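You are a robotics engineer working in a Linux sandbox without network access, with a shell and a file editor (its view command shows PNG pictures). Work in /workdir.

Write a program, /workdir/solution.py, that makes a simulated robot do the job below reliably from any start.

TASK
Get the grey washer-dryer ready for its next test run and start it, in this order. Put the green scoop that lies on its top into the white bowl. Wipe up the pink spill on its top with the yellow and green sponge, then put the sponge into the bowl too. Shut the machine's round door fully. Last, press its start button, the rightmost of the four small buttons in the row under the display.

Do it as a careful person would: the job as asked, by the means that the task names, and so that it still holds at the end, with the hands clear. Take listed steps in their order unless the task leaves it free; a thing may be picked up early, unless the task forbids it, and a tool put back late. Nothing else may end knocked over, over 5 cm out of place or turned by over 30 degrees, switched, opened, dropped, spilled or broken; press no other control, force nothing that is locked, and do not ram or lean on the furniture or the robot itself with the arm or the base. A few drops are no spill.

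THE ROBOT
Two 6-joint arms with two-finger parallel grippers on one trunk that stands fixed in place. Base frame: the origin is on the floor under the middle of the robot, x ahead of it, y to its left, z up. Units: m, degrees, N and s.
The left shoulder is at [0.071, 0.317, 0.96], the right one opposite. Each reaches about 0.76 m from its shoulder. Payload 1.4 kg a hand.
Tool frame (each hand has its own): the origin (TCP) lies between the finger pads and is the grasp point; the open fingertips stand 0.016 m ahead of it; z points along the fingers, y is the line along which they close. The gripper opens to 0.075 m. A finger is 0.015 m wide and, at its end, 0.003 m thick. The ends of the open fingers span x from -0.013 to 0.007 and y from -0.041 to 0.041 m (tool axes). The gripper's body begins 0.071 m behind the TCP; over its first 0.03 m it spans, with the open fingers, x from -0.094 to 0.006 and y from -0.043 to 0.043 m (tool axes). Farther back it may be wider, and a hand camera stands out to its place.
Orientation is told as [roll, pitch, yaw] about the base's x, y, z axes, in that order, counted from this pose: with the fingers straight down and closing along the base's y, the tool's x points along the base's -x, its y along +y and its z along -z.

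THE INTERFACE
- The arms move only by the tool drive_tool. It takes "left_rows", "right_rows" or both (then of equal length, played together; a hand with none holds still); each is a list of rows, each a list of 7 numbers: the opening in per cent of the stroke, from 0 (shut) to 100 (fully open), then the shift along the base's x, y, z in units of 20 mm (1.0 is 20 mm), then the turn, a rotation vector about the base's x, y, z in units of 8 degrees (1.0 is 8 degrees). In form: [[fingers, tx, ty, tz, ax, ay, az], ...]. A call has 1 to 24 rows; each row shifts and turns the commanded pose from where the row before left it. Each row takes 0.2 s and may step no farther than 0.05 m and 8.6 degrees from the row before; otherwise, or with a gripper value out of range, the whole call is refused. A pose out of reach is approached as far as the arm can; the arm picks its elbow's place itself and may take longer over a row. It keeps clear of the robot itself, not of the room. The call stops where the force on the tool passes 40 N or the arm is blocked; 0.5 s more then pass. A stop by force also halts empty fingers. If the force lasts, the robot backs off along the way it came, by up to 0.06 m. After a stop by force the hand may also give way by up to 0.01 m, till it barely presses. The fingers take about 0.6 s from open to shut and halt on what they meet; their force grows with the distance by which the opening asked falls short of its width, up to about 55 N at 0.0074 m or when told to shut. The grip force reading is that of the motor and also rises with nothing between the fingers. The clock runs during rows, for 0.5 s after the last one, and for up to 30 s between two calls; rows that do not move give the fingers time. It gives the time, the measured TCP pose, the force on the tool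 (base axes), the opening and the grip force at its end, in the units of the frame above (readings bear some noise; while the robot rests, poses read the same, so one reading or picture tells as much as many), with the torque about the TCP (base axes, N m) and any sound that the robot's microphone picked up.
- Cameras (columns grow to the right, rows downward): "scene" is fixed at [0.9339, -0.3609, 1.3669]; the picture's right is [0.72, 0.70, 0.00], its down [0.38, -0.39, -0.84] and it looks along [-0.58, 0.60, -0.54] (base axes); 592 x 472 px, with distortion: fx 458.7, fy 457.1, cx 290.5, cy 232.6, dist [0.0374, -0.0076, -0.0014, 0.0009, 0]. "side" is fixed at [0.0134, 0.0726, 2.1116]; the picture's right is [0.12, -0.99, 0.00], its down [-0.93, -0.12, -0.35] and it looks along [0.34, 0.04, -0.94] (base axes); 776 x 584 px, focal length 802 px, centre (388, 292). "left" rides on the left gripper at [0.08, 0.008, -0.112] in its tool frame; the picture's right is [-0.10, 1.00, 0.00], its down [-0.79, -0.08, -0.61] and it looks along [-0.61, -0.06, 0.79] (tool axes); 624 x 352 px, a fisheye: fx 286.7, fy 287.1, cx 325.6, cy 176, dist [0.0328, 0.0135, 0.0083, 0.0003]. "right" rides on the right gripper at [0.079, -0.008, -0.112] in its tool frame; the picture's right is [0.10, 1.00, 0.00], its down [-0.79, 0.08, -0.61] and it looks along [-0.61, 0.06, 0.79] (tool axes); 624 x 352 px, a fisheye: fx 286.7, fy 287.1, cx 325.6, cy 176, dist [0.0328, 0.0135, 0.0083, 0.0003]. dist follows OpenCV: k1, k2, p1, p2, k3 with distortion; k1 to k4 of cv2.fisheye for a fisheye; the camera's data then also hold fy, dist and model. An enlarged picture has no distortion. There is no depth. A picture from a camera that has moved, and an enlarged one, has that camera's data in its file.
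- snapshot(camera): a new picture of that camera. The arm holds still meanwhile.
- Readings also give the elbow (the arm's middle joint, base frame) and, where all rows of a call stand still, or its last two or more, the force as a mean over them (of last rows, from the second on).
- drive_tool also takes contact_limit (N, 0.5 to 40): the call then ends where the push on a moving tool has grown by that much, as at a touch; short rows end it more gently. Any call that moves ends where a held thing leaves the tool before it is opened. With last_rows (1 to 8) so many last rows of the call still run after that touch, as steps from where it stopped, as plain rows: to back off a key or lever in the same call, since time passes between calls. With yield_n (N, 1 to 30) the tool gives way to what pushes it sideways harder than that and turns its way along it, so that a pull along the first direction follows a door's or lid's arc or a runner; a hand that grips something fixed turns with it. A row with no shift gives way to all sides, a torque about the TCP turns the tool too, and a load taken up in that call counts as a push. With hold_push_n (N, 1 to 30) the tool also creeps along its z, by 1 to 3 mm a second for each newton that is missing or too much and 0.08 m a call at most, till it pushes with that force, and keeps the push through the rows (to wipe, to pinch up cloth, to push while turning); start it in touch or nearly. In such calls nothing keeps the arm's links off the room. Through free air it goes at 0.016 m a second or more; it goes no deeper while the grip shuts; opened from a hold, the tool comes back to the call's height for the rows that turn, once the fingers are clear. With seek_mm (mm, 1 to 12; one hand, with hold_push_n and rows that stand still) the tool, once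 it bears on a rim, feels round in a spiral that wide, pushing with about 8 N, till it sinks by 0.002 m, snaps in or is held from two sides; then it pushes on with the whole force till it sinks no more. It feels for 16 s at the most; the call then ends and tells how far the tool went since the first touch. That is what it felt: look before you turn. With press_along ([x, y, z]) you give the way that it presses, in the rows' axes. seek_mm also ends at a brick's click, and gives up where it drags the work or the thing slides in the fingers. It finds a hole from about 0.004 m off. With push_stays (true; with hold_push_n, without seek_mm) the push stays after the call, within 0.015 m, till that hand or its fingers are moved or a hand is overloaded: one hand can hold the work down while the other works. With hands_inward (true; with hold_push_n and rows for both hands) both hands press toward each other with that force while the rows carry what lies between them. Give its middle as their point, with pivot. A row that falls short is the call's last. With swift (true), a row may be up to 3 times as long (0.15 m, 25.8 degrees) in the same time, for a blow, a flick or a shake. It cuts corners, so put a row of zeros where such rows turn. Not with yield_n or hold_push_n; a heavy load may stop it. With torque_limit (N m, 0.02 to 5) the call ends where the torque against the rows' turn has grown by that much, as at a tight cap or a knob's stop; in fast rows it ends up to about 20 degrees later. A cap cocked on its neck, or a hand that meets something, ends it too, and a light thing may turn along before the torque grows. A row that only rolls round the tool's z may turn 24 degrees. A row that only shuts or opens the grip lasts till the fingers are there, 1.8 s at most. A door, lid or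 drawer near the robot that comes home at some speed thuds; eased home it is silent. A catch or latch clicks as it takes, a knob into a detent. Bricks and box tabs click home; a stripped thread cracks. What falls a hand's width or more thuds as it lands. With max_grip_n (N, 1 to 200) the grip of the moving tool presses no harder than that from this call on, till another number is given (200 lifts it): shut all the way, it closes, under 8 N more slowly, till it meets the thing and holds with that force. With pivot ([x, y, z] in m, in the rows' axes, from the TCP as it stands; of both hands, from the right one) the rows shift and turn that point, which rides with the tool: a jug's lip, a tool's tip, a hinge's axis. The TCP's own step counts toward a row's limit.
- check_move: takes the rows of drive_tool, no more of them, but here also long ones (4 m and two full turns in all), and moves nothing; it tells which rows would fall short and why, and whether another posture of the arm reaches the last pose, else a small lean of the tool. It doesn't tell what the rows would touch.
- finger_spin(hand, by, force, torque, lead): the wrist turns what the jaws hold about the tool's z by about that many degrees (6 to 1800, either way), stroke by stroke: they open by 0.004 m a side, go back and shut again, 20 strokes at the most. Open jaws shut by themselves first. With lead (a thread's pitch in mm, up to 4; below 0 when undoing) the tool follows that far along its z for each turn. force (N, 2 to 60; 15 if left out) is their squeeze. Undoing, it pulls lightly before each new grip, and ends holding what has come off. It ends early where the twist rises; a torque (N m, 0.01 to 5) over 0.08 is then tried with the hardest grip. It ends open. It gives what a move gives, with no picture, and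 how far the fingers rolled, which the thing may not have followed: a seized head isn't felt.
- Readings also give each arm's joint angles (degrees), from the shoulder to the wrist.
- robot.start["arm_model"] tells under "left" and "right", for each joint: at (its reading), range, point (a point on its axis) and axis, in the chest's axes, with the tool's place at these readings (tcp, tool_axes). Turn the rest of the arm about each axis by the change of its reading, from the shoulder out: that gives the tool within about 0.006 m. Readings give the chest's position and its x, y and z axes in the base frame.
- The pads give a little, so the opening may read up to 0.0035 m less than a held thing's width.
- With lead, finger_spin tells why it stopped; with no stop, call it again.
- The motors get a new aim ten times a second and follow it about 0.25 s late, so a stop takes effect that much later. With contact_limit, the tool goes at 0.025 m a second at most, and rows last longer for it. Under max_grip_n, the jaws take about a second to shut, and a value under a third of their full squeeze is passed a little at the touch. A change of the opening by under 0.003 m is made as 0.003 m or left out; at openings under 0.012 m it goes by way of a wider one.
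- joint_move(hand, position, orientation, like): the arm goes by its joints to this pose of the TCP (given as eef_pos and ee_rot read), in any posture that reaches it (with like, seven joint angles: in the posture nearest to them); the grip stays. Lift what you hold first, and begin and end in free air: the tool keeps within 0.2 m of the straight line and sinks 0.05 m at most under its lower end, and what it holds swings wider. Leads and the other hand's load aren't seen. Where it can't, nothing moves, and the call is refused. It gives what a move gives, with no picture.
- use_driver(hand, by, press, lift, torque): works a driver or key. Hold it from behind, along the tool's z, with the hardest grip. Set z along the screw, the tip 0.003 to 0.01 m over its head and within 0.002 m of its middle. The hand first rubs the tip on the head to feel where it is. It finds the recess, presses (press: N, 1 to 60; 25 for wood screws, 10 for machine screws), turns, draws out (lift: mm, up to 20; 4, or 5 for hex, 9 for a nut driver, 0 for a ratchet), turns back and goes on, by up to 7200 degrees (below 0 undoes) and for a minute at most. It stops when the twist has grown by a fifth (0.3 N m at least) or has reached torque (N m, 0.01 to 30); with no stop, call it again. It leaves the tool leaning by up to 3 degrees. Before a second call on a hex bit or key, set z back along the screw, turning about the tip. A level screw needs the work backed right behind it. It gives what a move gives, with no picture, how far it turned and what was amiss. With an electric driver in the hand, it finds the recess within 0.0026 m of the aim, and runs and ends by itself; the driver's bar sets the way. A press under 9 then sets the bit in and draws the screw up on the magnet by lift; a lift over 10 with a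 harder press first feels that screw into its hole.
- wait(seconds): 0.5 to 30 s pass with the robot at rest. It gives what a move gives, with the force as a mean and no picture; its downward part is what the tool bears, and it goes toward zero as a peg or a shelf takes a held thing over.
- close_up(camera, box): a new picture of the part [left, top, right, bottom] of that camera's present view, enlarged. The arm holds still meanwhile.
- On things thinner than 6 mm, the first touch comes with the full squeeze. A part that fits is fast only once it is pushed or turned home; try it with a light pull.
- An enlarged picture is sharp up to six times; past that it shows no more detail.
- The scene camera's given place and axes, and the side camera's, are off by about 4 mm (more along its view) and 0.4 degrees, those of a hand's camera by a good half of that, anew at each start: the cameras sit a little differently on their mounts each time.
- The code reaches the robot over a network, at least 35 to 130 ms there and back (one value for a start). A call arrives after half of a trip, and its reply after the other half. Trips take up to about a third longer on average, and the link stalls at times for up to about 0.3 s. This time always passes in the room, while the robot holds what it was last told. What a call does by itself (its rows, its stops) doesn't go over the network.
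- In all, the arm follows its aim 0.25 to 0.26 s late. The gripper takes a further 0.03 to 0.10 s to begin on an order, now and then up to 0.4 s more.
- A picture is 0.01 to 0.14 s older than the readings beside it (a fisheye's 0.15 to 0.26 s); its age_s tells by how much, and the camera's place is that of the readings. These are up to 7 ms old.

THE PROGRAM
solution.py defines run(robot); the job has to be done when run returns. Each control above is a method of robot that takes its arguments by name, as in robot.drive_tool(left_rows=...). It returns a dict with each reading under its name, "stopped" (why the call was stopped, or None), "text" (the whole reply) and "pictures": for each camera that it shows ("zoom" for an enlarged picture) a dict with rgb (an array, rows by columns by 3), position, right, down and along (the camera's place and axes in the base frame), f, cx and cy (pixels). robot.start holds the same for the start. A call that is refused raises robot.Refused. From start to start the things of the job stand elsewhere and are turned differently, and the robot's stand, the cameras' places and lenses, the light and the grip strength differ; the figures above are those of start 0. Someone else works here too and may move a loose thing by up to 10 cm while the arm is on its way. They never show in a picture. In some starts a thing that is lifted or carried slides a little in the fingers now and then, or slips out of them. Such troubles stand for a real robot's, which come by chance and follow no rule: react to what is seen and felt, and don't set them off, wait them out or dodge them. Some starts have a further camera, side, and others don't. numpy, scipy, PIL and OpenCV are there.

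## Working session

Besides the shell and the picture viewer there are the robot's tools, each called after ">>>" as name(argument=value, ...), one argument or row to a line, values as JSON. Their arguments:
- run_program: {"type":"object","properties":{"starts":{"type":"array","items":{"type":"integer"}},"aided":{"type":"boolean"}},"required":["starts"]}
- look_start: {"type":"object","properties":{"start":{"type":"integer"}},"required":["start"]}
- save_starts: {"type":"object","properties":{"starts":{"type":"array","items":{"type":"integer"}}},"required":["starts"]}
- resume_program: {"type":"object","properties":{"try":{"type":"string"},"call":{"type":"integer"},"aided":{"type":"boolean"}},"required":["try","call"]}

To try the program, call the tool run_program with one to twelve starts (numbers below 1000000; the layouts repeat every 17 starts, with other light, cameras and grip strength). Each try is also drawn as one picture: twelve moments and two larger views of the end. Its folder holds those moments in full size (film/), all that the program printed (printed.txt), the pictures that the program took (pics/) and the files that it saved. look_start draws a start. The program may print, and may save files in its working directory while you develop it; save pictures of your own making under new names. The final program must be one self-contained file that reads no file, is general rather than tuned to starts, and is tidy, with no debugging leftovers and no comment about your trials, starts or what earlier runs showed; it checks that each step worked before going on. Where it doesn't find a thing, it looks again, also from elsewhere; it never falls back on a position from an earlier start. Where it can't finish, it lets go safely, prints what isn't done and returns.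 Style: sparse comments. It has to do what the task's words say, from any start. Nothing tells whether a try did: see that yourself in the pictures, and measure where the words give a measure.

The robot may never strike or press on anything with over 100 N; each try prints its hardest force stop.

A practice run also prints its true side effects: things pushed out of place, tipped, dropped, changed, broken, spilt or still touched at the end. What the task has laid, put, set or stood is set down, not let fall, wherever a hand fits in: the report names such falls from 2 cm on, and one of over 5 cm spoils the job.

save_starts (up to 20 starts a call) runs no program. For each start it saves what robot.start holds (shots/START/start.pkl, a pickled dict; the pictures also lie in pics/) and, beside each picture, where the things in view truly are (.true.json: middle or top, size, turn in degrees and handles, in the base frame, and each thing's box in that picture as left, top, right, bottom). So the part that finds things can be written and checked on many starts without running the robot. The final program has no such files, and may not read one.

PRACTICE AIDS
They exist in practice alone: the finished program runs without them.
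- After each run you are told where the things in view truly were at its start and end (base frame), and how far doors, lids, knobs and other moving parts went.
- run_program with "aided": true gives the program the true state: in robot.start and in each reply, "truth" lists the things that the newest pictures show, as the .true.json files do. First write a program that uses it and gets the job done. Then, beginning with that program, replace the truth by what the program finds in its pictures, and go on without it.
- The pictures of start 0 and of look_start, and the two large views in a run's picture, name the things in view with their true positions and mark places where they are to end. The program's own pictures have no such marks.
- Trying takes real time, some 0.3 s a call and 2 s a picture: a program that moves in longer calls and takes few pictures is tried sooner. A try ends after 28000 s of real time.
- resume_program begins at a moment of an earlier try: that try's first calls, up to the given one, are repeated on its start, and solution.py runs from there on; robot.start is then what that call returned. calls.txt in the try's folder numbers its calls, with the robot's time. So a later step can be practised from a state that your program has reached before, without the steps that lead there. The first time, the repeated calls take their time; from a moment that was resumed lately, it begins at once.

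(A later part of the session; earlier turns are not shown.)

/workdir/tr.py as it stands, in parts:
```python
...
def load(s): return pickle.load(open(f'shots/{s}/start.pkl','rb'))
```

>>> run_program(
  starts=[309,311,312,313,314,315,316,317,318,319,320,322],
)

```text
start 309: the program ran to its end; ended at 271 s after 179 calls; force stops 0; side effects: none; picture: runs/038_start309/film.png
truly, at the start (base frame, m): powder scoop middle [0.581, 0.51, 0.866], turned -45.0 degrees; weighing bowl middle [0.556, 0.337, 0.902], turned -45.0 degrees; sponge middle [0.322, 0.528, 0.868]; grey washer-dryer door middle [0.267, 0.228, 0.552], turned to 25.0 degrees (shut 0.0, open 135.0); grey washer-dryer start button middle [0.369, 0.249, 0.784], slid to -0.0 (shut 0.0, open 0.002); grey washer-dryer power button middle [0.209, 0.408, 0.817], slid to -0.0 (shut 0.0, open 0.002); grey washer-dryer program dial middle [0.241, 0.363, 0.797], turned to 45.0 degrees (shut 0.0, open 315.0); grey washer-dryer delay button middle [0.297, 0.321, 0.784], slid to -0.0 (shut 0.0, open 0.002); masking tape strip middle [0.33, 0.289, 0.831], turned -45.0 degrees; grey washer-dryer rinse plus button middle [0.321, 0.297, 0.784], slid to -0.0 (shut 0.0, open 0.002); grey washer-dryer prewash button middle [0.345, 0.273, 0.784], slid to -0.0 (shut 0.0, open 0.002)
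truly, at the end (base frame, m): powder scoop middle [0.55, 0.343, 0.864], turned 4.0 degrees; weighing bowl middle [0.556, 0.337, 0.902], turned -45.0 degrees; sponge middle [0.568, 0.341, 0.89]; grey washer-dryer door middle [0.339, 0.281, 0.552], turned to -0.0 degrees (shut 0.0, open 135.0); grey washer-dryer start button middle [0.369, 0.249, 0.784], slid to -0.0 (shut 0.0, open 0.002); grey washer-dryer power button middle [0.209, 0.408, 0.817], slid to -0.0 (shut 0.0, open 0.002); grey washer-dryer program dial middle [0.241, 0.363, 0.797], turned to 45.0 degrees (shut 0.0, open 315.0); grey washer-dryer delay button middle [0.297, 0.321, 0.784], slid to -0.0 (shut 0.0, open 0.002); masking tape strip middle [0.33, 0.289, 0.831], turned -45.0 degrees; grey washer-dryer rinse plus button middle [0.321, 0.297, 0.784], slid to -0.0 (shut 0.0, open 0.002); grey washer-dryer prewash button middle [0.345, 0.273, 0.784], slid to -0.0 (shut 0.0, open 0.002)
truly, parts that move: grey washer-dryer door turns from 0 (shut) to 135 (open) degrees: 25 at the start, -0 to 25 on the way, -0 at the end; grey washer-dryer start button slides from 0 (shut) to 2 (open) mm: -0 at the start, -0 to -0 on the way, -0 at the end; grey washer-dryer power button slides from 0 (shut) to 2 (open) mm: -0 at the start, -0 to -0 on the way, -0 at the end; grey washer-dryer program dial turns from 0 (shut) to 315 (open) degrees: 45 at the start, 45 to 45 on the way, 45 at the end; grey washer-dryer delay button slides from 0 (shut) to 2 (open) mm: -0 at the start, -0 to -0 on the way, -0 at the end; grey washer-dryer rinse plus button slides from 0 (shut) to 2 (open) mm: -0 at the start, -0 to -0 on the way, -0 at the end; grey washer-dryer prewash button slides from 0 (shut) to 2 (open) mm: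 -0 at the start, -0 to -0 on the way, -0 at the end; slim washer start button slides from 0 (shut) to 2 (open) mm: -0 at the start, -0 to -0 on the way, -0 at the end

start 311: the program ran to its end; ended at 284 s after 177 calls; force stops 0; side effects: none; picture: runs/038_start311/film.png
truly, at the start (base frame, m): powder scoop middle [0.581, 0.51, 0.866], turned -45.0 degrees; weighing bowl middle [0.556, 0.337, 0.902], turned -45.0 degrees; sponge middle [0.322, 0.528, 0.868]; grey washer-dryer door middle [0.267, 0.228, 0.552], turned to 25.0 degrees (shut 0.0, open 135.0); grey washer-dryer start button middle [0.369, 0.249, 0.784], slid to -0.0 (shut 0.0, open 0.002); grey washer-dryer power button middle [0.209, 0.408, 0.817], slid to -0.0 (shut 0.0, open 0.002); grey washer-dryer program dial middle [0.241, 0.363, 0.797], turned to 45.0 degrees (shut 0.0, open 315.0); grey washer-dryer delay button middle [0.297, 0.321, 0.784], slid to -0.0 (shut 0.0, open 0.002); masking tape strip middle [0.33, 0.289, 0.831], turned -45.0 degrees; grey washer-dryer rinse plus button middle [0.321, 0.297, 0.784], slid to -0.0 (shut 0.0, open 0.002); grey washer-dryer prewash button middle [0.345, 0.273, 0.784], slid to -0.0 (shut 0.0, open 0.002)
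truly, at the end (base frame, m): powder scoop middle [0.551, 0.328, 0.864], turned 25.0 degrees; weighing bowl middle [0.556, 0.337, 0.902], turned -45.0 degrees; sponge middle [0.561, 0.348, 0.889]; grey washer-dryer door middle [0.339, 0.281, 0.552], turned to -0.0 degrees (shut 0.0, open 135.0); grey washer-dryer start button middle [0.369, 0.249, 0.784], slid to -0.0 (shut 0.0, open 0.002); grey washer-dryer power button middle [0.209, 0.408, 0.817], slid to -0.0 (shut 0.0, open 0.002); grey washer-dryer program dial middle [0.241, 0.363, 0.797], turned to 45.0 degrees (shut 0.0, open 315.0); grey washer-dryer delay button middle [0.297, 0.321, 0.784], slid to -0.0 (shut 0.0, open 0.002); masking tape strip middle [0.33, 0.289, 0.831], turned -45.0 degrees; grey washer-dryer rinse plus button middle [0.321, 0.297, 0.784], slid to -0.0 (shut 0.0, open 0.002); grey washer-dryer prewash button middle [0.345, 0.273, 0.784], slid to -0.0 (shut 0.0, open 0.002)
truly, parts that move: grey washer-dryer door turns from 0 (shut) to 135 (open) degrees: 25 at the start, -0 to 25 on the way, -0 at the end; grey washer-dryer start button slides from 0 (shut) to 2 (open) mm: -0 at the start, -0 to -0 on the way, -0 at the end; grey washer-dryer power button slides from 0 (shut) to 2 (open) mm: -0 at the start, -0 to -0 on the way, -0 at the end; grey washer-dryer program dial turns from 0 (shut) to 315 (open) degrees: 45 at the start, 45 to 45 on the way, 45 at the end; grey washer-dryer delay button slides from 0 (shut) to 2 (open) mm: -0 at the start, -0 to -0 on the way, -0 at the end; grey washer-dryer rinse plus button slides from 0 (shut) to 2 (open) mm: -0 at the start, -0 to -0 on the way, -0 at the end; grey washer-dryer prewash button slides from 0 (shut) to 2 (open)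 mm: -0 at the start, -0 to -0 on the way, -0 at the end; slim washer power button slides from 0 (shut) to 2 (open) mm: -0 at the start, -0 to -0 on the way, -0 at the end

start 312: the program ran to its end; ended at 287 s after 177 calls; force stops 0; side effects: none; picture: runs/038_start312/film.png
truly, at the start (base frame, m): powder scoop middle [0.581, 0.51, 0.866], turned -45.0 degrees; weighing bowl middle [0.556, 0.337, 0.902], turned -45.0 degrees; sponge middle [0.322, 0.528, 0.868]; grey washer-dryer door middle [0.267, 0.228, 0.552], turned to 25.0 degrees (shut 0.0, open 135.0); grey washer-dryer start button middle [0.369, 0.249, 0.784], slid to -0.0 (shut 0.0, open 0.002); grey washer-dryer power button middle [0.209, 0.408, 0.817], slid to -0.0 (shut 0.0, open 0.002); grey washer-dryer program dial middle [0.241, 0.363, 0.797], turned to 45.0 degrees (shut 0.0, open 315.0); grey washer-dryer delay button middle [0.297, 0.321, 0.784], slid to -0.0 (shut 0.0, open 0.002); grey washer-dryer rinse plus button middle [0.321, 0.297, 0.784], slid to -0.0 (shut 0.0, open 0.002); masking tape strip middle [0.33, 0.289, 0.831], turned -45.0 degrees; grey washer-dryer prewash button middle [0.345, 0.273, 0.784], slid to -0.0 (shut 0.0, open 0.002)
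truly, at the end (base frame, m): powder scoop middle [0.551, 0.327, 0.865], turned 9.0 degrees; weighing bowl middle [0.556, 0.337, 0.902], turned -45.0 degrees; sponge middle [0.561, 0.346, 0.889]; grey washer-dryer door middle [0.339, 0.281, 0.552], turned to -0.0 degrees (shut 0.0, open 135.0); grey washer-dryer start button middle [0.369, 0.249, 0.784], slid to -0.0 (shut 0.0, open 0.002); grey washer-dryer power button middle [0.209, 0.408, 0.817], slid to -0.0 (shut 0.0, open 0.002); grey washer-dryer program dial middle [0.241, 0.363, 0.797], turned to 45.0 degrees (shut 0.0, open 315.0); grey washer-dryer delay button middle [0.297, 0.321, 0.784], slid to -0.0 (shut 0.0, open 0.002); masking tape strip middle [0.33, 0.289, 0.831], turned -45.0 degrees; grey washer-dryer rinse plus button middle [0.321, 0.297, 0.784], slid to -0.0 (shut 0.0, open 0.002); grey washer-dryer prewash button middle [0.345, 0.273, 0.784], slid to -0.0 (shut 0.0, open 0.002)
truly, parts that move: grey washer-dryer door turns from 0 (shut) to 135 (open) degrees: 25 at the start, -0 to 25 on the way, -0 at the end; grey washer-dryer start button slides from 0 (shut) to 2 (open) mm: -0 at the start, -0 to -0 on the way, -0 at the end; grey washer-dryer power button slides from 0 (shut) to 2 (open) mm: -0 at the start, -0 to -0 on the way, -0 at the end; grey washer-dryer program dial turns from 0 (shut) to 315 (open) degrees: 45 at the start, 45 to 45 on the way, 45 at the end; grey washer-dryer delay button slides from 0 (shut) to 2 (open) mm: -0 at the start, -0 to -0 on the way, -0 at the end; grey washer-dryer rinse plus button slides from 0 (shut) to 2 (open) mm: -0 at the start, -0 to -0 on the way, -0 at the end; grey washer-dryer prewash button slides from 0 (shut) to 2 (open) mm: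 -0 at the start, -0 to -0 on the way, -0 at the end; slim washer power button slides from 0 (shut) to 2 (open) mm: -0 at the start, -0 to -0 on the way, -0 at the end

start 313: the program ran to its end; ended at 291 s after 181 calls; force stops 0; side effects: none; picture: runs/038_start313/film.png
truly, at the start (base frame, m): powder scoop middle [0.581, 0.51, 0.866], turned -45.0 degrees; weighing bowl middle [0.556, 0.337, 0.902], turned -45.0 degrees; sponge middle [0.322, 0.528, 0.868]; grey washer-dryer door middle [0.267, 0.228, 0.552], turned to 25.0 degrees (shut 0.0, open 135.0); grey washer-dryer start button middle [0.369, 0.249, 0.784], slid to -0.0 (shut 0.0, open 0.002); grey washer-dryer power button middle [0.209, 0.408, 0.817], slid to -0.0 (shut 0.0, open 0.002); grey washer-dryer program dial middle [0.241, 0.363, 0.797], turned to 45.0 degrees (shut 0.0, open 315.0); grey washer-dryer delay button middle [0.297, 0.321, 0.784], slid to -0.0 (shut 0.0, open 0.002); grey washer-dryer rinse plus button middle [0.321, 0.297, 0.784], slid to -0.0 (shut 0.0, open 0.002); masking tape strip middle [0.33, 0.289, 0.831], turned -45.0 degrees; grey washer-dryer prewash button middle [0.345, 0.273, 0.784], slid to -0.0 (shut 0.0, open 0.002)
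truly, at the end (base frame, m): powder scoop middle [0.554, 0.333, 0.864], turned 10.0 degrees; weighing bowl middle [0.556, 0.337, 0.902], turned -45.0 degrees; sponge middle [0.569, 0.34, 0.89]; grey washer-dryer door middle [0.339, 0.281, 0.552], turned to -0.0 degrees (shut 0.0, open 135.0); grey washer-dryer start button middle [0.369, 0.249, 0.784], slid to -0.0 (shut 0.0, open 0.002); grey washer-dryer power button middle [0.209, 0.408, 0.817], slid to -0.0 (shut 0.0, open 0.002); grey washer-dryer program dial middle [0.241, 0.363, 0.797], turned to 45.0 degrees (shut 0.0, open 315.0); grey washer-dryer delay button middle [0.297, 0.321, 0.784], slid to -0.0 (shut 0.0, open 0.002); masking tape strip middle [0.33, 0.289, 0.831], turned -45.0 degrees; grey washer-dryer rinse plus button middle [0.321, 0.297, 0.784], slid to -0.0 (shut 0.0, open 0.002); grey washer-dryer prewash button middle [0.345, 0.273, 0.784], slid to -0.0 (shut 0.0, open 0.002)
truly, parts that move: grey washer-dryer door turns from 0 (shut) to 135 (open) degrees: 25 at the start, -0 to 25 on the way, -0 at the end; grey washer-dryer start button slides from 0 (shut) to 2 (open) mm: -0 at the start, -0 to -0 on the way, -0 at the end; grey washer-dryer power button slides from 0 (shut) to 2 (open) mm: -0 at the start, -0 to -0 on the way, -0 at the end; grey washer-dryer program dial turns from 0 (shut) to 315 (open) degrees: 45 at the start, 45 to 45 on the way, 45 at the end; grey washer-dryer delay button slides from 0 (shut) to 2 (open) mm: -0 at the start, -0 to -0 on the way, -0 at the end; grey washer-dryer rinse plus button slides from 0 (shut) to 2 (open) mm: -0 at the start, -0 to -0 on the way, -0 at the end; grey washer-dryer prewash button slides from 0 (shut) to 2 (open) mm: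 -0 at the start, -0 to -0 on the way, -0 at the end; grey washer-dryer spin dial turns from -90 (shut) to 90 (open) degrees: 30 at the start, 30 to 30 on the way, 30 at the end

start 314: the program ran to its end; ended at 279 s after 183 calls; force stops 0; side effects: none; picture: runs/038_start314/film.png
truly, at the start (base frame, m): powder scoop middle [0.581, 0.51, 0.866], turned -45.0 degrees; weighing bowl middle [0.556, 0.337, 0.902], turned -45.0 degrees; sponge middle [0.322, 0.528, 0.868]; grey washer-dryer door middle [0.267, 0.228, 0.552], turned to 25.0 degrees (shut 0.0, open 135.0); grey washer-dryer start button middle [0.369, 0.249, 0.784], slid to -0.0 (shut 0.0, open 0.002); grey washer-dryer power button middle [0.209, 0.408, 0.817], slid to -0.0 (shut 0.0, open 0.002); grey washer-dryer program dial middle [0.241, 0.363, 0.797], turned to 45.0 degrees (shut 0.0, open 315.0); grey washer-dryer delay button middle [0.297, 0.321, 0.784], slid to -0.0 (shut 0.0, open 0.002); grey washer-dryer rinse plus button middle [0.321, 0.297, 0.784], slid to -0.0 (shut 0.0, open 0.002); masking tape strip middle [0.33, 0.289, 0.831], turned -45.0 degrees; grey washer-dryer prewash button middle [0.345, 0.273, 0.784], slid to -0.0 (shut 0.0, open 0.002)
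truly, at the end (base frame, m): powder scoop middle [0.548, 0.33, 0.864], turned -10.0 degrees; weighing bowl middle [0.556, 0.337, 0.902], turned -45.0 degrees; sponge middle [0.568, 0.342, 0.888]; grey washer-dryer door middle [0.339, 0.281, 0.552], turned to -0.0 degrees (shut 0.0, open 135.0); grey washer-dryer start button middle [0.369, 0.249, 0.784], slid to -0.0 (shut 0.0, open 0.002); grey washer-dryer power button middle [0.209, 0.408, 0.817], slid to -0.0 (shut 0.0, open 0.002); grey washer-dryer program dial middle [0.241, 0.363, 0.797], turned to 45.0 degrees (shut 0.0, open 315.0); grey washer-dryer delay button middle [0.297, 0.321, 0.784], slid to -0.0 (shut 0.0, open 0.002); masking tape strip middle [0.33, 0.289, 0.831], turned -45.0 degrees; grey washer-dryer rinse plus button middle [0.321, 0.297, 0.784], slid to -0.0 (shut 0.0, open 0.002); grey washer-dryer prewash button middle [0.345, 0.273, 0.784], slid to -0.0 (shut 0.0, open 0.002)
truly, parts that move: grey washer-dryer door turns from 0 (shut) to 135 (open) degrees: 25 at the start, -0 to 25 on the way, -0 at the end; grey washer-dryer start button slides from 0 (shut) to 2 (open) mm: -0 at the start, -0 to -0 on the way, -0 at the end; grey washer-dryer power button slides from 0 (shut) to 2 (open) mm: -0 at the start, -0 to -0 on the way, -0 at the end; grey washer-dryer program dial turns from 0 (shut) to 315 (open) degrees: 45 at the start, 45 to 45 on the way, 45 at the end; grey washer-dryer delay button slides from 0 (shut) to 2 (open) mm: -0 at the start, -0 to -0 on the way, -0 at the end; grey washer-dryer rinse plus button slides from 0 (shut) to 2 (open) mm: -0 at the start, -0 to -0 on the way, -0 at the end; grey washer-dryer prewash button slides from 0 (shut) to 2 (open)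 mm: -0 at the start, -0 to -0 on the way, -0 at the end; slim washer power button slides from 0 (shut) to 2 (open) mm: -0 at the start, -0 to -0 on the way, -0 at the end

start 315: the program ran to its end; ended at 279 s after 179 calls; force stops 0; side effects: none; picture: runs/038_start315/film.png
truly, at the start (base frame, m): powder scoop middle [0.651, 0.51, 0.866], turned -45.0 degrees; weighing bowl middle [0.626, 0.337, 0.902], turned -45.0 degrees; sponge middle [0.393, 0.528, 0.868]; grey washer-dryer door middle [0.338, 0.228, 0.552], turned to 25.0 degrees (shut 0.0, open 135.0); grey washer-dryer start button middle [0.44, 0.249, 0.784], slid to -0.0 (shut 0.0, open 0.002); grey washer-dryer power button middle [0.28, 0.408, 0.817], slid to -0.0 (shut 0.0, open 0.002); grey washer-dryer program dial middle [0.312, 0.363, 0.797], turned to 45.0 degrees (shut 0.0, open 315.0); grey washer-dryer delay button middle [0.367, 0.321, 0.784], slid to -0.0 (shut 0.0, open 0.002); grey washer-dryer rinse plus button middle [0.392, 0.297, 0.784], slid to -0.0 (shut 0.0, open 0.002); masking tape strip middle [0.401, 0.289, 0.831], turned -45.0 degrees; slim washer temperature dial middle [-0.149, 0.881, 0.762], turned to 30.0 degrees (shut -90.0, open 90.0); grey washer-dryer prewash button middle [0.416, 0.273, 0.784], slid to -0.0 (shut 0.0, open 0.002)
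truly, at the end (base frame, m): powder scoop middle [0.621, 0.332, 0.864], turned 23.0 degrees; weighing bowl middle [0.626, 0.337, 0.902], turned -45.0 degrees; sponge middle [0.639, 0.342, 0.889]; grey washer-dryer door middle [0.41, 0.281, 0.552], turned to -0.0 degrees (shut 0.0, open 135.0); grey washer-dryer start button middle [0.44, 0.249, 0.784], slid to -0.0 (shut 0.0, open 0.002); grey washer-dryer power button middle [0.28, 0.408, 0.817], slid to -0.0 (shut 0.0, open 0.002); grey washer-dryer program dial middle [0.312, 0.363, 0.797], turned to 45.0 degrees (shut 0.0, open 315.0); grey washer-dryer delay button middle [0.367, 0.321, 0.784], slid to -0.0 (shut 0.0, open 0.002); masking tape strip middle [0.401, 0.289, 0.831], turned -45.0 degrees; grey washer-dryer rinse plus button middle [0.392, 0.297, 0.784], slid to -0.0 (shut 0.0, open 0.002)
truly, parts that move: grey washer-dryer door turns from 0 (shut) to 135 (open) degrees: 25 at the start, -0 to 25 on the way, -0 at the end; grey washer-dryer start button slides from 0 (shut) to 2 (open) mm: -0 at the start, -0 to -0 on the way, -0 at the end; grey washer-dryer power button slides from 0 (shut) to 2 (open) mm: -0 at the start, -0 to -0 on the way, -0 at the end; grey washer-dryer program dial turns from 0 (shut) to 315 (open) degrees: 45 at the start, 45 to 45 on the way, 45 at the end; grey washer-dryer delay button slides from 0 (shut) to 2 (open) mm: -0 at the start, -0 to -0 on the way, -0 at the end; grey washer-dryer rinse plus button slides from 0 (shut) to 2 (open) mm: -0 at the start, -0 to -0 on the way, -0 at the end; slim washer temperature dial turns from -90 (shut) to 90 (open) degrees: 30 at the start, 30 to 30 on the way, 30 at the end; grey washer-dryer prewash button slides from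 0 (shut) to 2 (open) mm: -0 at the start, -0 to -0 on the way, -0 at the end

start 316: the program ran to its end; ended at 310 s after 208 calls; force stops 0; side effects: none; picture: runs/038_start316/film.png
truly, at the start (base frame, m): powder scoop middle [0.687, 0.474, 0.866], turned -45.0 degrees; weighing bowl middle [0.662, 0.301, 0.902], turned -45.0 degrees; sponge middle [0.429, 0.492, 0.868]; grey washer-dryer door middle [0.373, 0.192, 0.552], turned to 25.0 degrees (shut 0.0, open 135.0); grey washer-dryer start button middle [0.475, 0.213, 0.784], slid to -0.0 (shut 0.0, open 0.002); grey washer-dryer power button middle [0.315, 0.373, 0.817], slid to -0.0 (shut 0.0, open 0.002); grey washer-dryer program dial middle [0.347, 0.327, 0.797], turned to 45.0 degrees (shut 0.0, open 315.0); grey washer-dryer delay button middle [0.403, 0.285, 0.784], slid to -0.0 (shut 0.0, open 0.002); grey washer-dryer rinse plus button middle [0.427, 0.261, 0.784], slid to -0.0 (shut 0.0, open 0.002); masking tape strip middle [0.436, 0.254, 0.831], turned -45.0 degrees; slim washer temperature dial middle [-0.113, 0.846, 0.762], turned to 30.0 degrees (shut -90.0, open 90.0); grey washer-dryer prewash button middle [0.451, 0.237, 0.784], slid to -0.0 (shut 0.0, open 0.002)
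truly, at the end (base frame, m): powder scoop middle [0.655, 0.306, 0.864], turned -36.0 degrees; weighing bowl middle [0.662, 0.301, 0.902], turned -45.0 degrees; sponge middle [0.672, 0.293, 0.888]; grey washer-dryer door middle [0.445, 0.246, 0.552], turned to -0.0 degrees (shut 0.0, open 135.0); grey washer-dryer start button middle [0.475, 0.213, 0.784], slid to -0.0 (shut 0.0, open 0.002); grey washer-dryer power button middle [0.315, 0.373, 0.817], slid to -0.0 (shut 0.0, open 0.002); grey washer-dryer program dial middle [0.347, 0.327, 0.797], turned to 45.0 degrees (shut 0.0, open 315.0); grey washer-dryer delay button middle [0.403, 0.285, 0.784], slid to -0.0 (shut 0.0, open 0.002); masking tape strip middle [0.436, 0.254, 0.831], turned -45.0 degrees
truly, parts that move: grey washer-dryer door turns from 0 (shut) to 135 (open) degrees: 25 at the start, -0 to 25 on the way, -0 at the end; grey washer-dryer start button slides from 0 (shut) to 2 (open) mm: -0 at the start, -0 to -0 on the way, -0 at the end; grey washer-dryer power button slides from 0 (shut) to 2 (open) mm: -0 at the start, -0 to -0 on the way, -0 at the end; grey washer-dryer program dial turns from 0 (shut) to 315 (open) degrees: 45 at the start, 45 to 45 on the way, 45 at the end; grey washer-dryer delay button slides from 0 (shut) to 2 (open) mm: -0 at the start, -0 to -0 on the way, -0 at the end; grey washer-dryer rinse plus button slides from 0 (shut) to 2 (open) mm: -0 at the start, -0 to -0 on the way, -0 at the end; slim washer temperature dial turns from -90 (shut) to 90 (open) degrees: 30 at the start, 30 to 30 on the way, 30 at the end; grey washer-dryer prewash button slides from 0 (shut) to 2 (open) mm: -0 at the start, -0 to -0 on the way, -0 at the end
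Trying again: the fingers did not get round the scoop

start 317: the program ran to its end; ended at 291 s after 187 calls; force stops 0; side effects: none; picture: runs/038_start317/film.png
truly, at the start (base frame, m): powder scoop middle [0.651, 0.51, 0.866], turned -45.0 degrees; weighing bowl middle [0.626, 0.337, 0.902], turned -45.0 degrees; sponge middle [0.389, 0.542, 0.868]; grey washer-dryer door middle [0.338, 0.228, 0.552], turned to 25.0 degrees (shut 0.0, open 135.0); grey washer-dryer start button middle [0.44, 0.249, 0.784], slid to -0.0 (shut 0.0, open 0.002); grey washer-dryer power button middle [0.28, 0.408, 0.817], slid to -0.0 (shut 0.0, open 0.002); grey washer-dryer program dial middle [0.312, 0.363, 0.797], turned to 45.0 degrees (shut 0.0, open 315.0); grey washer-dryer delay button middle [0.367, 0.321, 0.784], slid to -0.0 (shut 0.0, open 0.002); grey washer-dryer rinse plus button middle [0.392, 0.297, 0.784], slid to -0.0 (shut 0.0, open 0.002); masking tape strip middle [0.401, 0.289, 0.831], turned -45.0 degrees; grey washer-dryer prewash button middle [0.416, 0.273, 0.784], slid to -0.0 (shut 0.0, open 0.002); slim washer temperature dial middle [-0.149, 0.881, 0.762], turned to 30.0 degrees (shut -90.0, open 90.0)
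truly, at the end (base frame, m): powder scoop middle [0.619, 0.337, 0.864], turned -4.0 degrees; weighing bowl middle [0.626, 0.337, 0.902], turned -45.0 degrees; sponge middle [0.638, 0.341, 0.889]; grey washer-dryer door middle [0.41, 0.281, 0.552], turned to -0.0 degrees (shut 0.0, open 135.0); grey washer-dryer start button middle [0.44, 0.249, 0.784], slid to -0.0 (shut 0.0, open 0.002); grey washer-dryer power button middle [0.28, 0.408, 0.817], slid to -0.0 (shut 0.0, open 0.002); grey washer-dryer program dial middle [0.312, 0.363, 0.797], turned to 45.0 degrees (shut 0.0, open 315.0); grey washer-dryer delay button middle [0.367, 0.321, 0.784], slid to -0.0 (shut 0.0, open 0.002); masking tape strip middle [0.401, 0.289, 0.831], turned -45.0 degrees; grey washer-dryer rinse plus button middle [0.392, 0.297, 0.784], slid to -0.0 (shut 0.0, open 0.002)
truly, parts that move: grey washer-dryer door turns from 0 (shut) to 135 (open) degrees: 25 at the start, -0 to 25 on the way, -0 at the end; grey washer-dryer start button slides from 0 (shut) to 2 (open) mm: -0 at the start, -0 to -0 on the way, -0 at the end; grey washer-dryer power button slides from 0 (shut) to 2 (open) mm: -0 at the start, -0 to -0 on the way, -0 at the end; grey washer-dryer program dial turns from 0 (shut) to 315 (open) degrees: 45 at the start, 45 to 45 on the way, 45 at the end; grey washer-dryer delay button slides from 0 (shut) to 2 (open) mm: -0 at the start, -0 to -0 on the way, -0 at the end; grey washer-dryer rinse plus button slides from 0 (shut) to 2 (open) mm: -0 at the start, -0 to -0 on the way, -0 at the end; grey washer-dryer prewash button slides from 0 (shut) to 2 (open) mm: -0 at the start, -0 to -0 on the way, -0 at the end; slim washer temperature dial turns from -90 (shut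) to 90 (open) degrees: 30 at the start, 30 to 30 on the way, 30 at the end

start 318: the program ran to its end; ended at 263 s after 177 calls; force stops 0; side effects: none; picture: runs/038_start318/film.png
truly, at the start (base frame, m): powder scoop middle [0.581, 0.51, 0.866], turned -45.0 degrees; weighing bowl middle [0.556, 0.337, 0.902], turned -45.0 degrees; sponge middle [0.322, 0.528, 0.868]; grey washer-dryer door middle [0.267, 0.228, 0.552], turned to 25.0 degrees (shut 0.0, open 135.0); grey washer-dryer program dial middle [0.241, 0.363, 0.797], turned to 45.0 degrees (shut 0.0, open 315.0)
truly, at the end (base frame, m): powder scoop middle [0.547, 0.34, 0.864], turned 5.0 degrees; weighing bowl middle [0.555, 0.337, 0.902], turned -45.0 degrees; sponge middle [0.567, 0.341, 0.889]; grey washer-dryer door middle [0.339, 0.281, 0.552], turned to -0.0 degrees (shut 0.0, open 135.0); grey washer-dryer start button middle [0.369, 0.249, 0.784], slid to -0.0 (shut 0.0, open 0.002); grey washer-dryer power button middle [0.209, 0.408, 0.817], slid to -0.0 (shut 0.0, open 0.002); grey washer-dryer program dial middle [0.241, 0.363, 0.797], turned to 45.0 degrees (shut 0.0, open 315.0); masking tape strip middle [0.33, 0.289, 0.831], turned -45.0 degrees
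truly, parts that move: grey washer-dryer door turns from 0 (shut) to 135 (open) degrees: 25 at the start, -0 to 25 on the way, -0 at the end; grey washer-dryer program dial turns from 0 (shut) to 315 (open) degrees: 45 at the start, 45 to 45 on the way, 45 at the end; grey washer-dryer start button slides from 0 (shut) to 2 (open) mm: -0 at the start, -0 to -0 on the way, -0 at the end; grey washer-dryer power button slides from 0 (shut) to 2 (open) mm: -0 at the start, -0 to -0 on the way, -0 at the end; slim washer power button slides from 0 (shut) to 2 (open) mm: -0 at the start, -0 to -0 on the way, -0 at the end; grey washer-dryer delay button slides from 0 (shut) to 2 (open) mm: -0 at the start, -0 to -0 on the way, -0 at the end; grey washer-dryer rinse plus button slides from 0 (shut) to 2 (open) mm: -0 at the start, -0 to -0 on the way, -0 at the end; grey washer-dryer prewash button slides from 0 (shut) to 2 (open) mm: -0 at the start, -0 to -0 on the way, -0 at the end

start 319: the program ran to its end; ended at 294 s after 180 calls; force stops 0; side effects: none; picture: runs/038_start319/film.png
truly, at the start (base frame, m): powder scoop middle [0.581, 0.51, 0.866], turned -45.0 degrees; weighing bowl middle [0.556, 0.337, 0.902], turned -45.0 degrees; sponge middle [0.322, 0.528, 0.868]; grey washer-dryer door middle [0.267, 0.228, 0.552], turned to 25.0 degrees (shut 0.0, open 135.0); grey washer-dryer start button middle [0.369, 0.249, 0.784], slid to -0.0 (shut 0.0, open 0.002); grey washer-dryer power button middle [0.209, 0.408, 0.817], slid to -0.0 (shut 0.0, open 0.002); grey washer-dryer program dial middle [0.241, 0.363, 0.797], turned to 45.0 degrees (shut 0.0, open 315.0); grey washer-dryer delay button middle [0.297, 0.321, 0.784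], slid to -0.0 (shut 0.0, open 0.002); slim washer power button middle [-0.108, 0.781, 0.801], slid to -0.0 (shut 0.0, open 0.002); grey washer-dryer rinse plus button middle [0.321, 0.297, 0.784], slid to -0.0 (shut 0.0, open 0.002); masking tape strip middle [0.33, 0.289, 0.831], turned -45.0 degrees; grey washer-dryer prewash button middle [0.345, 0.273, 0.784], slid to -0.0 (shut 0.0, open 0.002)
truly, at the end (base frame, m): powder scoop middle [0.55, 0.334, 0.864], turned 0.0 degrees; weighing bowl middle [0.556, 0.337, 0.902], turned -45.0 degrees; sponge middle [0.569, 0.339, 0.889]; grey washer-dryer door middle [0.339, 0.281, 0.552], turned to -0.0 degrees (shut 0.0, open 135.0); grey washer-dryer start button middle [0.369, 0.249, 0.784], slid to -0.0 (shut 0.0, open 0.002); grey washer-dryer power button middle [0.209, 0.408, 0.817], slid to -0.0 (shut 0.0, open 0.002); grey washer-dryer program dial middle [0.241, 0.363, 0.797], turned to 45.0 degrees (shut 0.0, open 315.0); grey washer-dryer delay button middle [0.297, 0.321, 0.784], slid to -0.0 (shut 0.0, open 0.002); masking tape strip middle [0.33, 0.289, 0.831], turned -45.0 degrees; slim washer power button middle [-0.108, 0.781, 0.801], slid to -0.0 (shut 0.0, open 0.002); grey washer-dryer rinse plus button middle [0.321, 0.297, 0.784], slid to -0.0 (shut 0.0, open 0.002); grey washer-dryer prewash button middle [0.345, 0.273, 0.784], slid to -0.0 (shut 0.0, open 0.002)
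truly, parts that move: grey washer-dryer door turns from 0 (shut) to 135 (open) degrees: 25 at the start, -0 to 25 on the way, -0 at the end; grey washer-dryer start button slides from 0 (shut) to 2 (open) mm: -0 at the start, -0 to -0 on the way, -0 at the end; grey washer-dryer power button slides from 0 (shut) to 2 (open) mm: -0 at the start, -0 to -0 on the way, -0 at the end; grey washer-dryer program dial turns from 0 (shut) to 315 (open) degrees: 45 at the start, 45 to 45 on the way, 45 at the end; grey washer-dryer delay button slides from 0 (shut) to 2 (open) mm: -0 at the start, -0 to -0 on the way, -0 at the end; slim washer power button slides from 0 (shut) to 2 (open) mm: -0 at the start, -0 to -0 on the way, -0 at the end; grey washer-dryer rinse plus button slides from 0 (shut) to 2 (open) mm: -0 at the start, -0 to -0 on the way, -0 at the end; grey washer-dryer prewash button slides from 0 (shut) to 2 (open) mm: -0 at the start, -0 to -0 on the way, -0 at the end

start 320: the program ran to its end; ended at 301 s after 186 calls; force stops 0; side effects: none; picture: runs/038_start320/film.png
truly, at the start (base frame, m): powder scoop middle [0.581, 0.51, 0.866], turned -45.0 degrees; weighing bowl middle [0.556, 0.337, 0.902], turned -45.0 degrees; sponge middle [0.322, 0.528, 0.868]; grey washer-dryer door middle [0.267, 0.228, 0.552], turned to 25.0 degrees (shut 0.0, open 135.0); grey washer-dryer start button middle [0.369, 0.249, 0.784], slid to -0.0 (shut 0.0, open 0.002); grey washer-dryer power button middle [0.209, 0.408, 0.817], slid to -0.0 (shut 0.0, open 0.002); grey washer-dryer program dial middle [0.241, 0.363, 0.797], turned to 45.0 degrees (shut 0.0, open 315.0); grey washer-dryer delay button middle [0.297, 0.321, 0.784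], slid to -0.0 (shut 0.0, open 0.002); grey washer-dryer rinse plus button middle [0.321, 0.297, 0.784], slid to -0.0 (shut 0.0, open 0.002); masking tape strip middle [0.33, 0.289, 0.831], turned -45.0 degrees; grey washer-dryer prewash button middle [0.345, 0.273, 0.784], slid to -0.0 (shut 0.0, open 0.002)
truly, at the end (base frame, m): powder scoop middle [0.548, 0.338, 0.864], turned 9.0 degrees; weighing bowl middle [0.556, 0.337, 0.902], turned -45.0 degrees; sponge middle [0.564, 0.345, 0.89]; grey washer-dryer door middle [0.339, 0.281, 0.552], turned to -0.0 degrees (shut 0.0, open 135.0); grey washer-dryer start button middle [0.369, 0.249, 0.784], slid to -0.0 (shut 0.0, open 0.002); grey washer-dryer power button middle [0.209, 0.408, 0.817], slid to -0.0 (shut 0.0, open 0.002); grey washer-dryer program dial middle [0.241, 0.363, 0.797], turned to 45.0 degrees (shut 0.0, open 315.0); grey washer-dryer delay button middle [0.297, 0.321, 0.784], slid to -0.0 (shut 0.0, open 0.002); masking tape strip middle [0.33, 0.289, 0.831], turned -45.0 degrees; grey washer-dryer rinse plus button middle [0.321, 0.297, 0.784], slid to -0.0 (shut 0.0, open 0.002); grey washer-dryer prewash button middle [0.345, 0.273, 0.784], slid to -0.0 (shut 0.0, open 0.002)
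truly, parts that move: grey washer-dryer door turns from 0 (shut) to 135 (open) degrees: 25 at the start, -0 to 25 on the way, -0 at the end; grey washer-dryer start button slides from 0 (shut) to 2 (open) mm: -0 at the start, -0 to -0 on the way, -0 at the end; grey washer-dryer power button slides from 0 (shut) to 2 (open) mm: -0 at the start, -0 to -0 on the way, -0 at the end; grey washer-dryer program dial turns from 0 (shut) to 315 (open) degrees: 45 at the start, 45 to 45 on the way, 45 at the end; grey washer-dryer delay button slides from 0 (shut) to 2 (open) mm: -0 at the start, -0 to -0 on the way, -0 at the end; grey washer-dryer rinse plus button slides from 0 (shut) to 2 (open) mm: -0 at the start, -0 to -0 on the way, -0 at the end; grey washer-dryer prewash button slides from 0 (shut) to 2 (open) mm: -0 at the start, -0 to -0 on the way, -0 at the end; slim washer power button slides from 0 (shut) to 2 (open) mm: -0 at the start, -0 to -0 on the way, -0 at the end

start 322: the program ran to its end; ended at 291 s after 176 calls; force stops 0; side effects: none; picture: runs/038_start322/film.png
truly, at the start (base frame, m): powder scoop middle [0.581, 0.51, 0.866], turned -45.0 degrees; weighing bowl middle [0.556, 0.337, 0.902], turned -45.0 degrees; sponge middle [0.322, 0.528, 0.868]; grey washer-dryer door middle [0.267, 0.228, 0.552], turned to 25.0 degrees (shut 0.0, open 135.0); grey washer-dryer start button middle [0.369, 0.249, 0.784], slid to -0.0 (shut 0.0, open 0.002); grey washer-dryer program dial middle [0.241, 0.363, 0.797], turned to 45.0 degrees (shut 0.0, open 315.0); masking tape strip middle [0.33, 0.289, 0.831], turned -45.0 degrees
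truly, at the end (base frame, m): powder scoop middle [0.547, 0.333, 0.864], turned 1.0 degrees; weighing bowl middle [0.556, 0.337, 0.902], turned -45.0 degrees; sponge middle [0.567, 0.342, 0.889]; grey washer-dryer door middle [0.339, 0.281, 0.552], turned to -0.0 degrees (shut 0.0, open 135.0); grey washer-dryer start button middle [0.369, 0.249, 0.784], slid to -0.0 (shut 0.0, open 0.002); grey washer-dryer power button middle [0.209, 0.408, 0.817], slid to -0.0 (shut 0.0, open 0.002); grey washer-dryer program dial middle [0.241, 0.363, 0.797], turned to 45.0 degrees (shut 0.0, open 315.0); grey washer-dryer delay button middle [0.297, 0.321, 0.784], slid to -0.0 (shut 0.0, open 0.002); masking tape strip middle [0.33, 0.289, 0.831], turned -45.0 degrees; grey washer-dryer rinse plus button middle [0.321, 0.297, 0.784], slid to -0.0 (shut 0.0, open 0.002); grey washer-dryer prewash button middle [0.345, 0.273, 0.784], slid to -0.0 (shut 0.0, open 0.002)
truly, parts that move: grey washer-dryer door turns from 0 (shut) to 135 (open) degrees: 25 at the start, -0 to 25 on the way, -0 at the end; grey washer-dryer start button slides from 0 (shut) to 2 (open) mm: -0 at the start, -0 to -0 on the way, -0 at the end; grey washer-dryer program dial turns from 0 (shut) to 315 (open) degrees: 45 at the start, 45 to 45 on the way, 45 at the end; grey washer-dryer power button slides from 0 (shut) to 2 (open) mm: -0 at the start, -0 to -0 on the way, -0 at the end; grey washer-dryer delay button slides from 0 (shut) to 2 (open) mm: -0 at the start, -0 to -0 on the way, -0 at the end; grey washer-dryer rinse plus button slides from 0 (shut) to 2 (open) mm: -0 at the start, -0 to -0 on the way, -0 at the end; grey washer-dryer prewash button slides from 0 (shut) to 2 (open) mm: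 -0 at the start, -0 to -0 on the way, -0 at the end; grey washer-dryer spin dial turns from -90 (shut) to 90 (open) degrees: 30 at the start, 30 to 30 on the way, 30 at the end
```

```bash
cd /workdir && python3 - <<'EOF'
import glob,os,json
from PIL import Image, ImageDraw
ds=sorted(glob.glob('/workdir/runs/038_start*'))
M=Image.new('RGB',(260*6,150*2))
N=Image.new('RGB',(400*4,300*3))
for i,d in enumerate(ds):
    f=sorted(glob.glob(d+'/pics/*_right.png'))[-1]
    im=Image.open(f).convert('RGB').crop((250,50,510,200))
    ImageDraw.Draw(im).text((4,4),d[-3:],fill=(255,0,0))
    M.paste(im,((i%6)*260,(i//6)*150))
    lastleft=os.path.basename(sorted(glob.glob(d+'/pics/*_left.png'))[-1])
    n=int(lastleft[:3])
    zs=[z for z in (f'{d}/pics/{n+k:03d}_zoom.png' for k in (1,2)) if os.path.exists(z)]
    im=Image.open(zs[-1]).convert('RGB'); w,h=im.size
    if len(zs)==2: im=im.crop((int(w*.05),int(h*.3),int(w*.9),h))
    im.thumbnail((400,300))
    ImageDraw.Draw(im).text((4,4),d[-3:],fill=(255,0,0))
    N.paste(im,((i%4)*400,(i//4)*300))
M.save('/workdir/dev/mont_038_panel.png'); N.save('/workdir/dev/mont_038_top.png')
EOF
head -45 runs/038_start316/calls.txt | sed 's/ s drive_tool//; s/ s snapshot/S/; s/ s close_up/Z/' | tr '\n' ';'; ls runs/038_start316/pics/*_left.png | head -18 | xargs -n1 basename | tr '\n' ' '
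```

```text
1 3.6S;2 3.8Z;3 3.9Z;4 12.2;5 13.6;6 13.7S;7 13.9Z;8 14.0Z;9 20.4;10 20.5S;11 20.7Z;12 20.8Z;13 21.4S;14 22.9;15 23.9;16 24.9;17 25.9;18 26.9;19 27.1S;20 28.6;21 29.6;22 29.7S;23 31.6;24 32.6;25 33.6;26 34.6;27 35.6;28 39.6;29 39.7S;30 39.9Z;31 40.0Z;32 40.7S;33 40.8Z;34 41.0Z;35 46.4;36 46.5S;37 46.7Z;38 46.8Z;39 53.7;40 53.8S;41 54.0Z;42 54.1Z;43 54.8S;44 56.3;45 57.3;000_left.png 001_left.png 007_left.png 012_left.png 015_left.png 022_left.png 025_left.png 034_left.png 037_left.png 042_left.png 047_left.png 050_left.png 053_left.png 057_left.png 062_left.png 064_left.png 067_left.png 068_left.png 
```

View /workdir/dev/mont_038_panel.png

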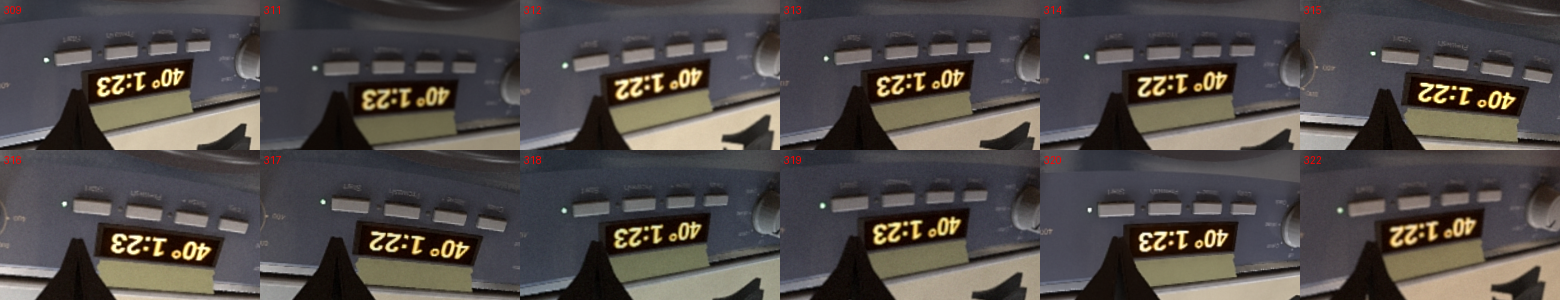

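View /workdir/dev/mont_038_top.png

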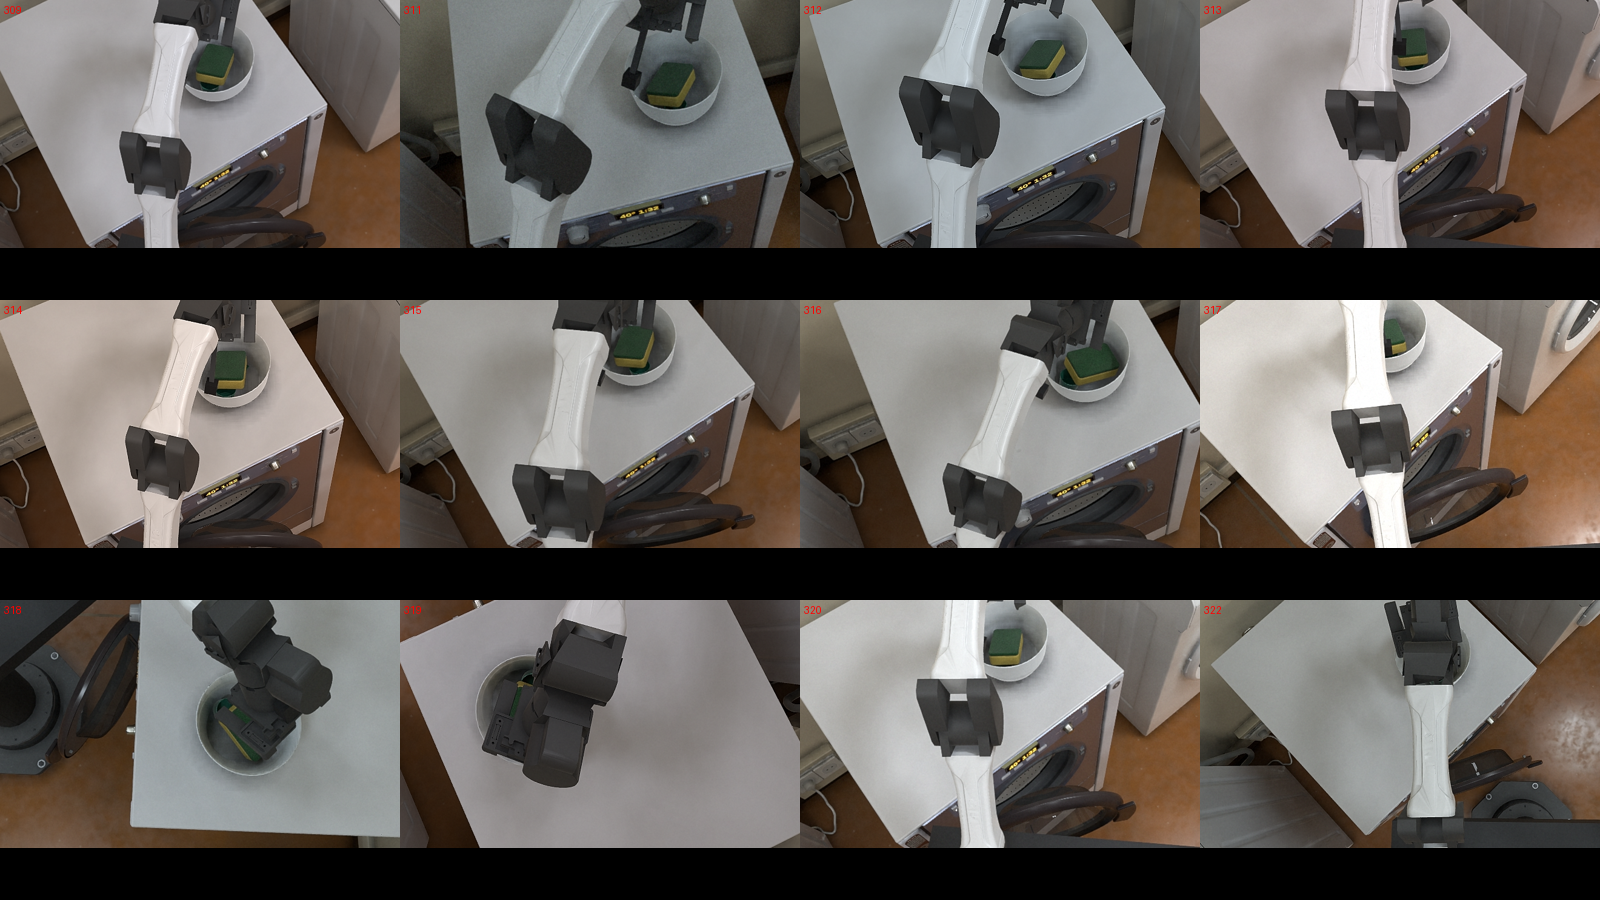

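```bash
cd /workdir && python3 - <<'EOF'
import glob,os,json,numpy as np
from PIL import Image, ImageDraw
ds=sorted(glob.glob('/workdir/runs/038_start*'))
N=Image.new('RGB',(312*6,176*4))
for i,d in enumerate(ds):
    fs=sorted(glob.glob(d+'/pics/*_left.png')); n=np.array([int(os.path.basename(f)[:3]) for f in fs])
    k=int(np.argmax(np.diff(n)[:-1]+1e-3*np.arange(len(n)-2)))
    after=fs[k+2]
    P=lambda f: np.array(json.load(open(f[:-3]+'json'))['position'])
    before=min(fs[10:k-6],key=lambda f: np.linalg.norm(P(f)-P(after)))
    for j,f in enumerate((before,after)):
        im=Image.open(f).convert('RGB').resize((312,176),Image.LANCZOS)
        ImageDraw.Draw(im).text((4,4),d[-3:]+' '+os.path.basename(f)[:3],fill=(255,0,0))
        N.paste(im,((2*(i%3)+j)*312,(i//3)*176))
N.save('/workdir/dev/mont_038_wipe.png')
M=Image.new('RGB',(468*3,264*2))
for i,k in enumerate((15,22,25,50,53,62)):
    im=Image.open(f'/workdir/runs/038_start316/pics/{k:03d}_left.png').convert('RGB').resize((468,264),Image.LANCZOS)
    ImageDraw.Draw(im).text((4,4),str(k),fill=(255,0,0)); M.paste(im,((i%3)*468,(i//3)*264))
M.save('/workdir/dev/mont_316.png')
EOF
```

```text
(no output)
```

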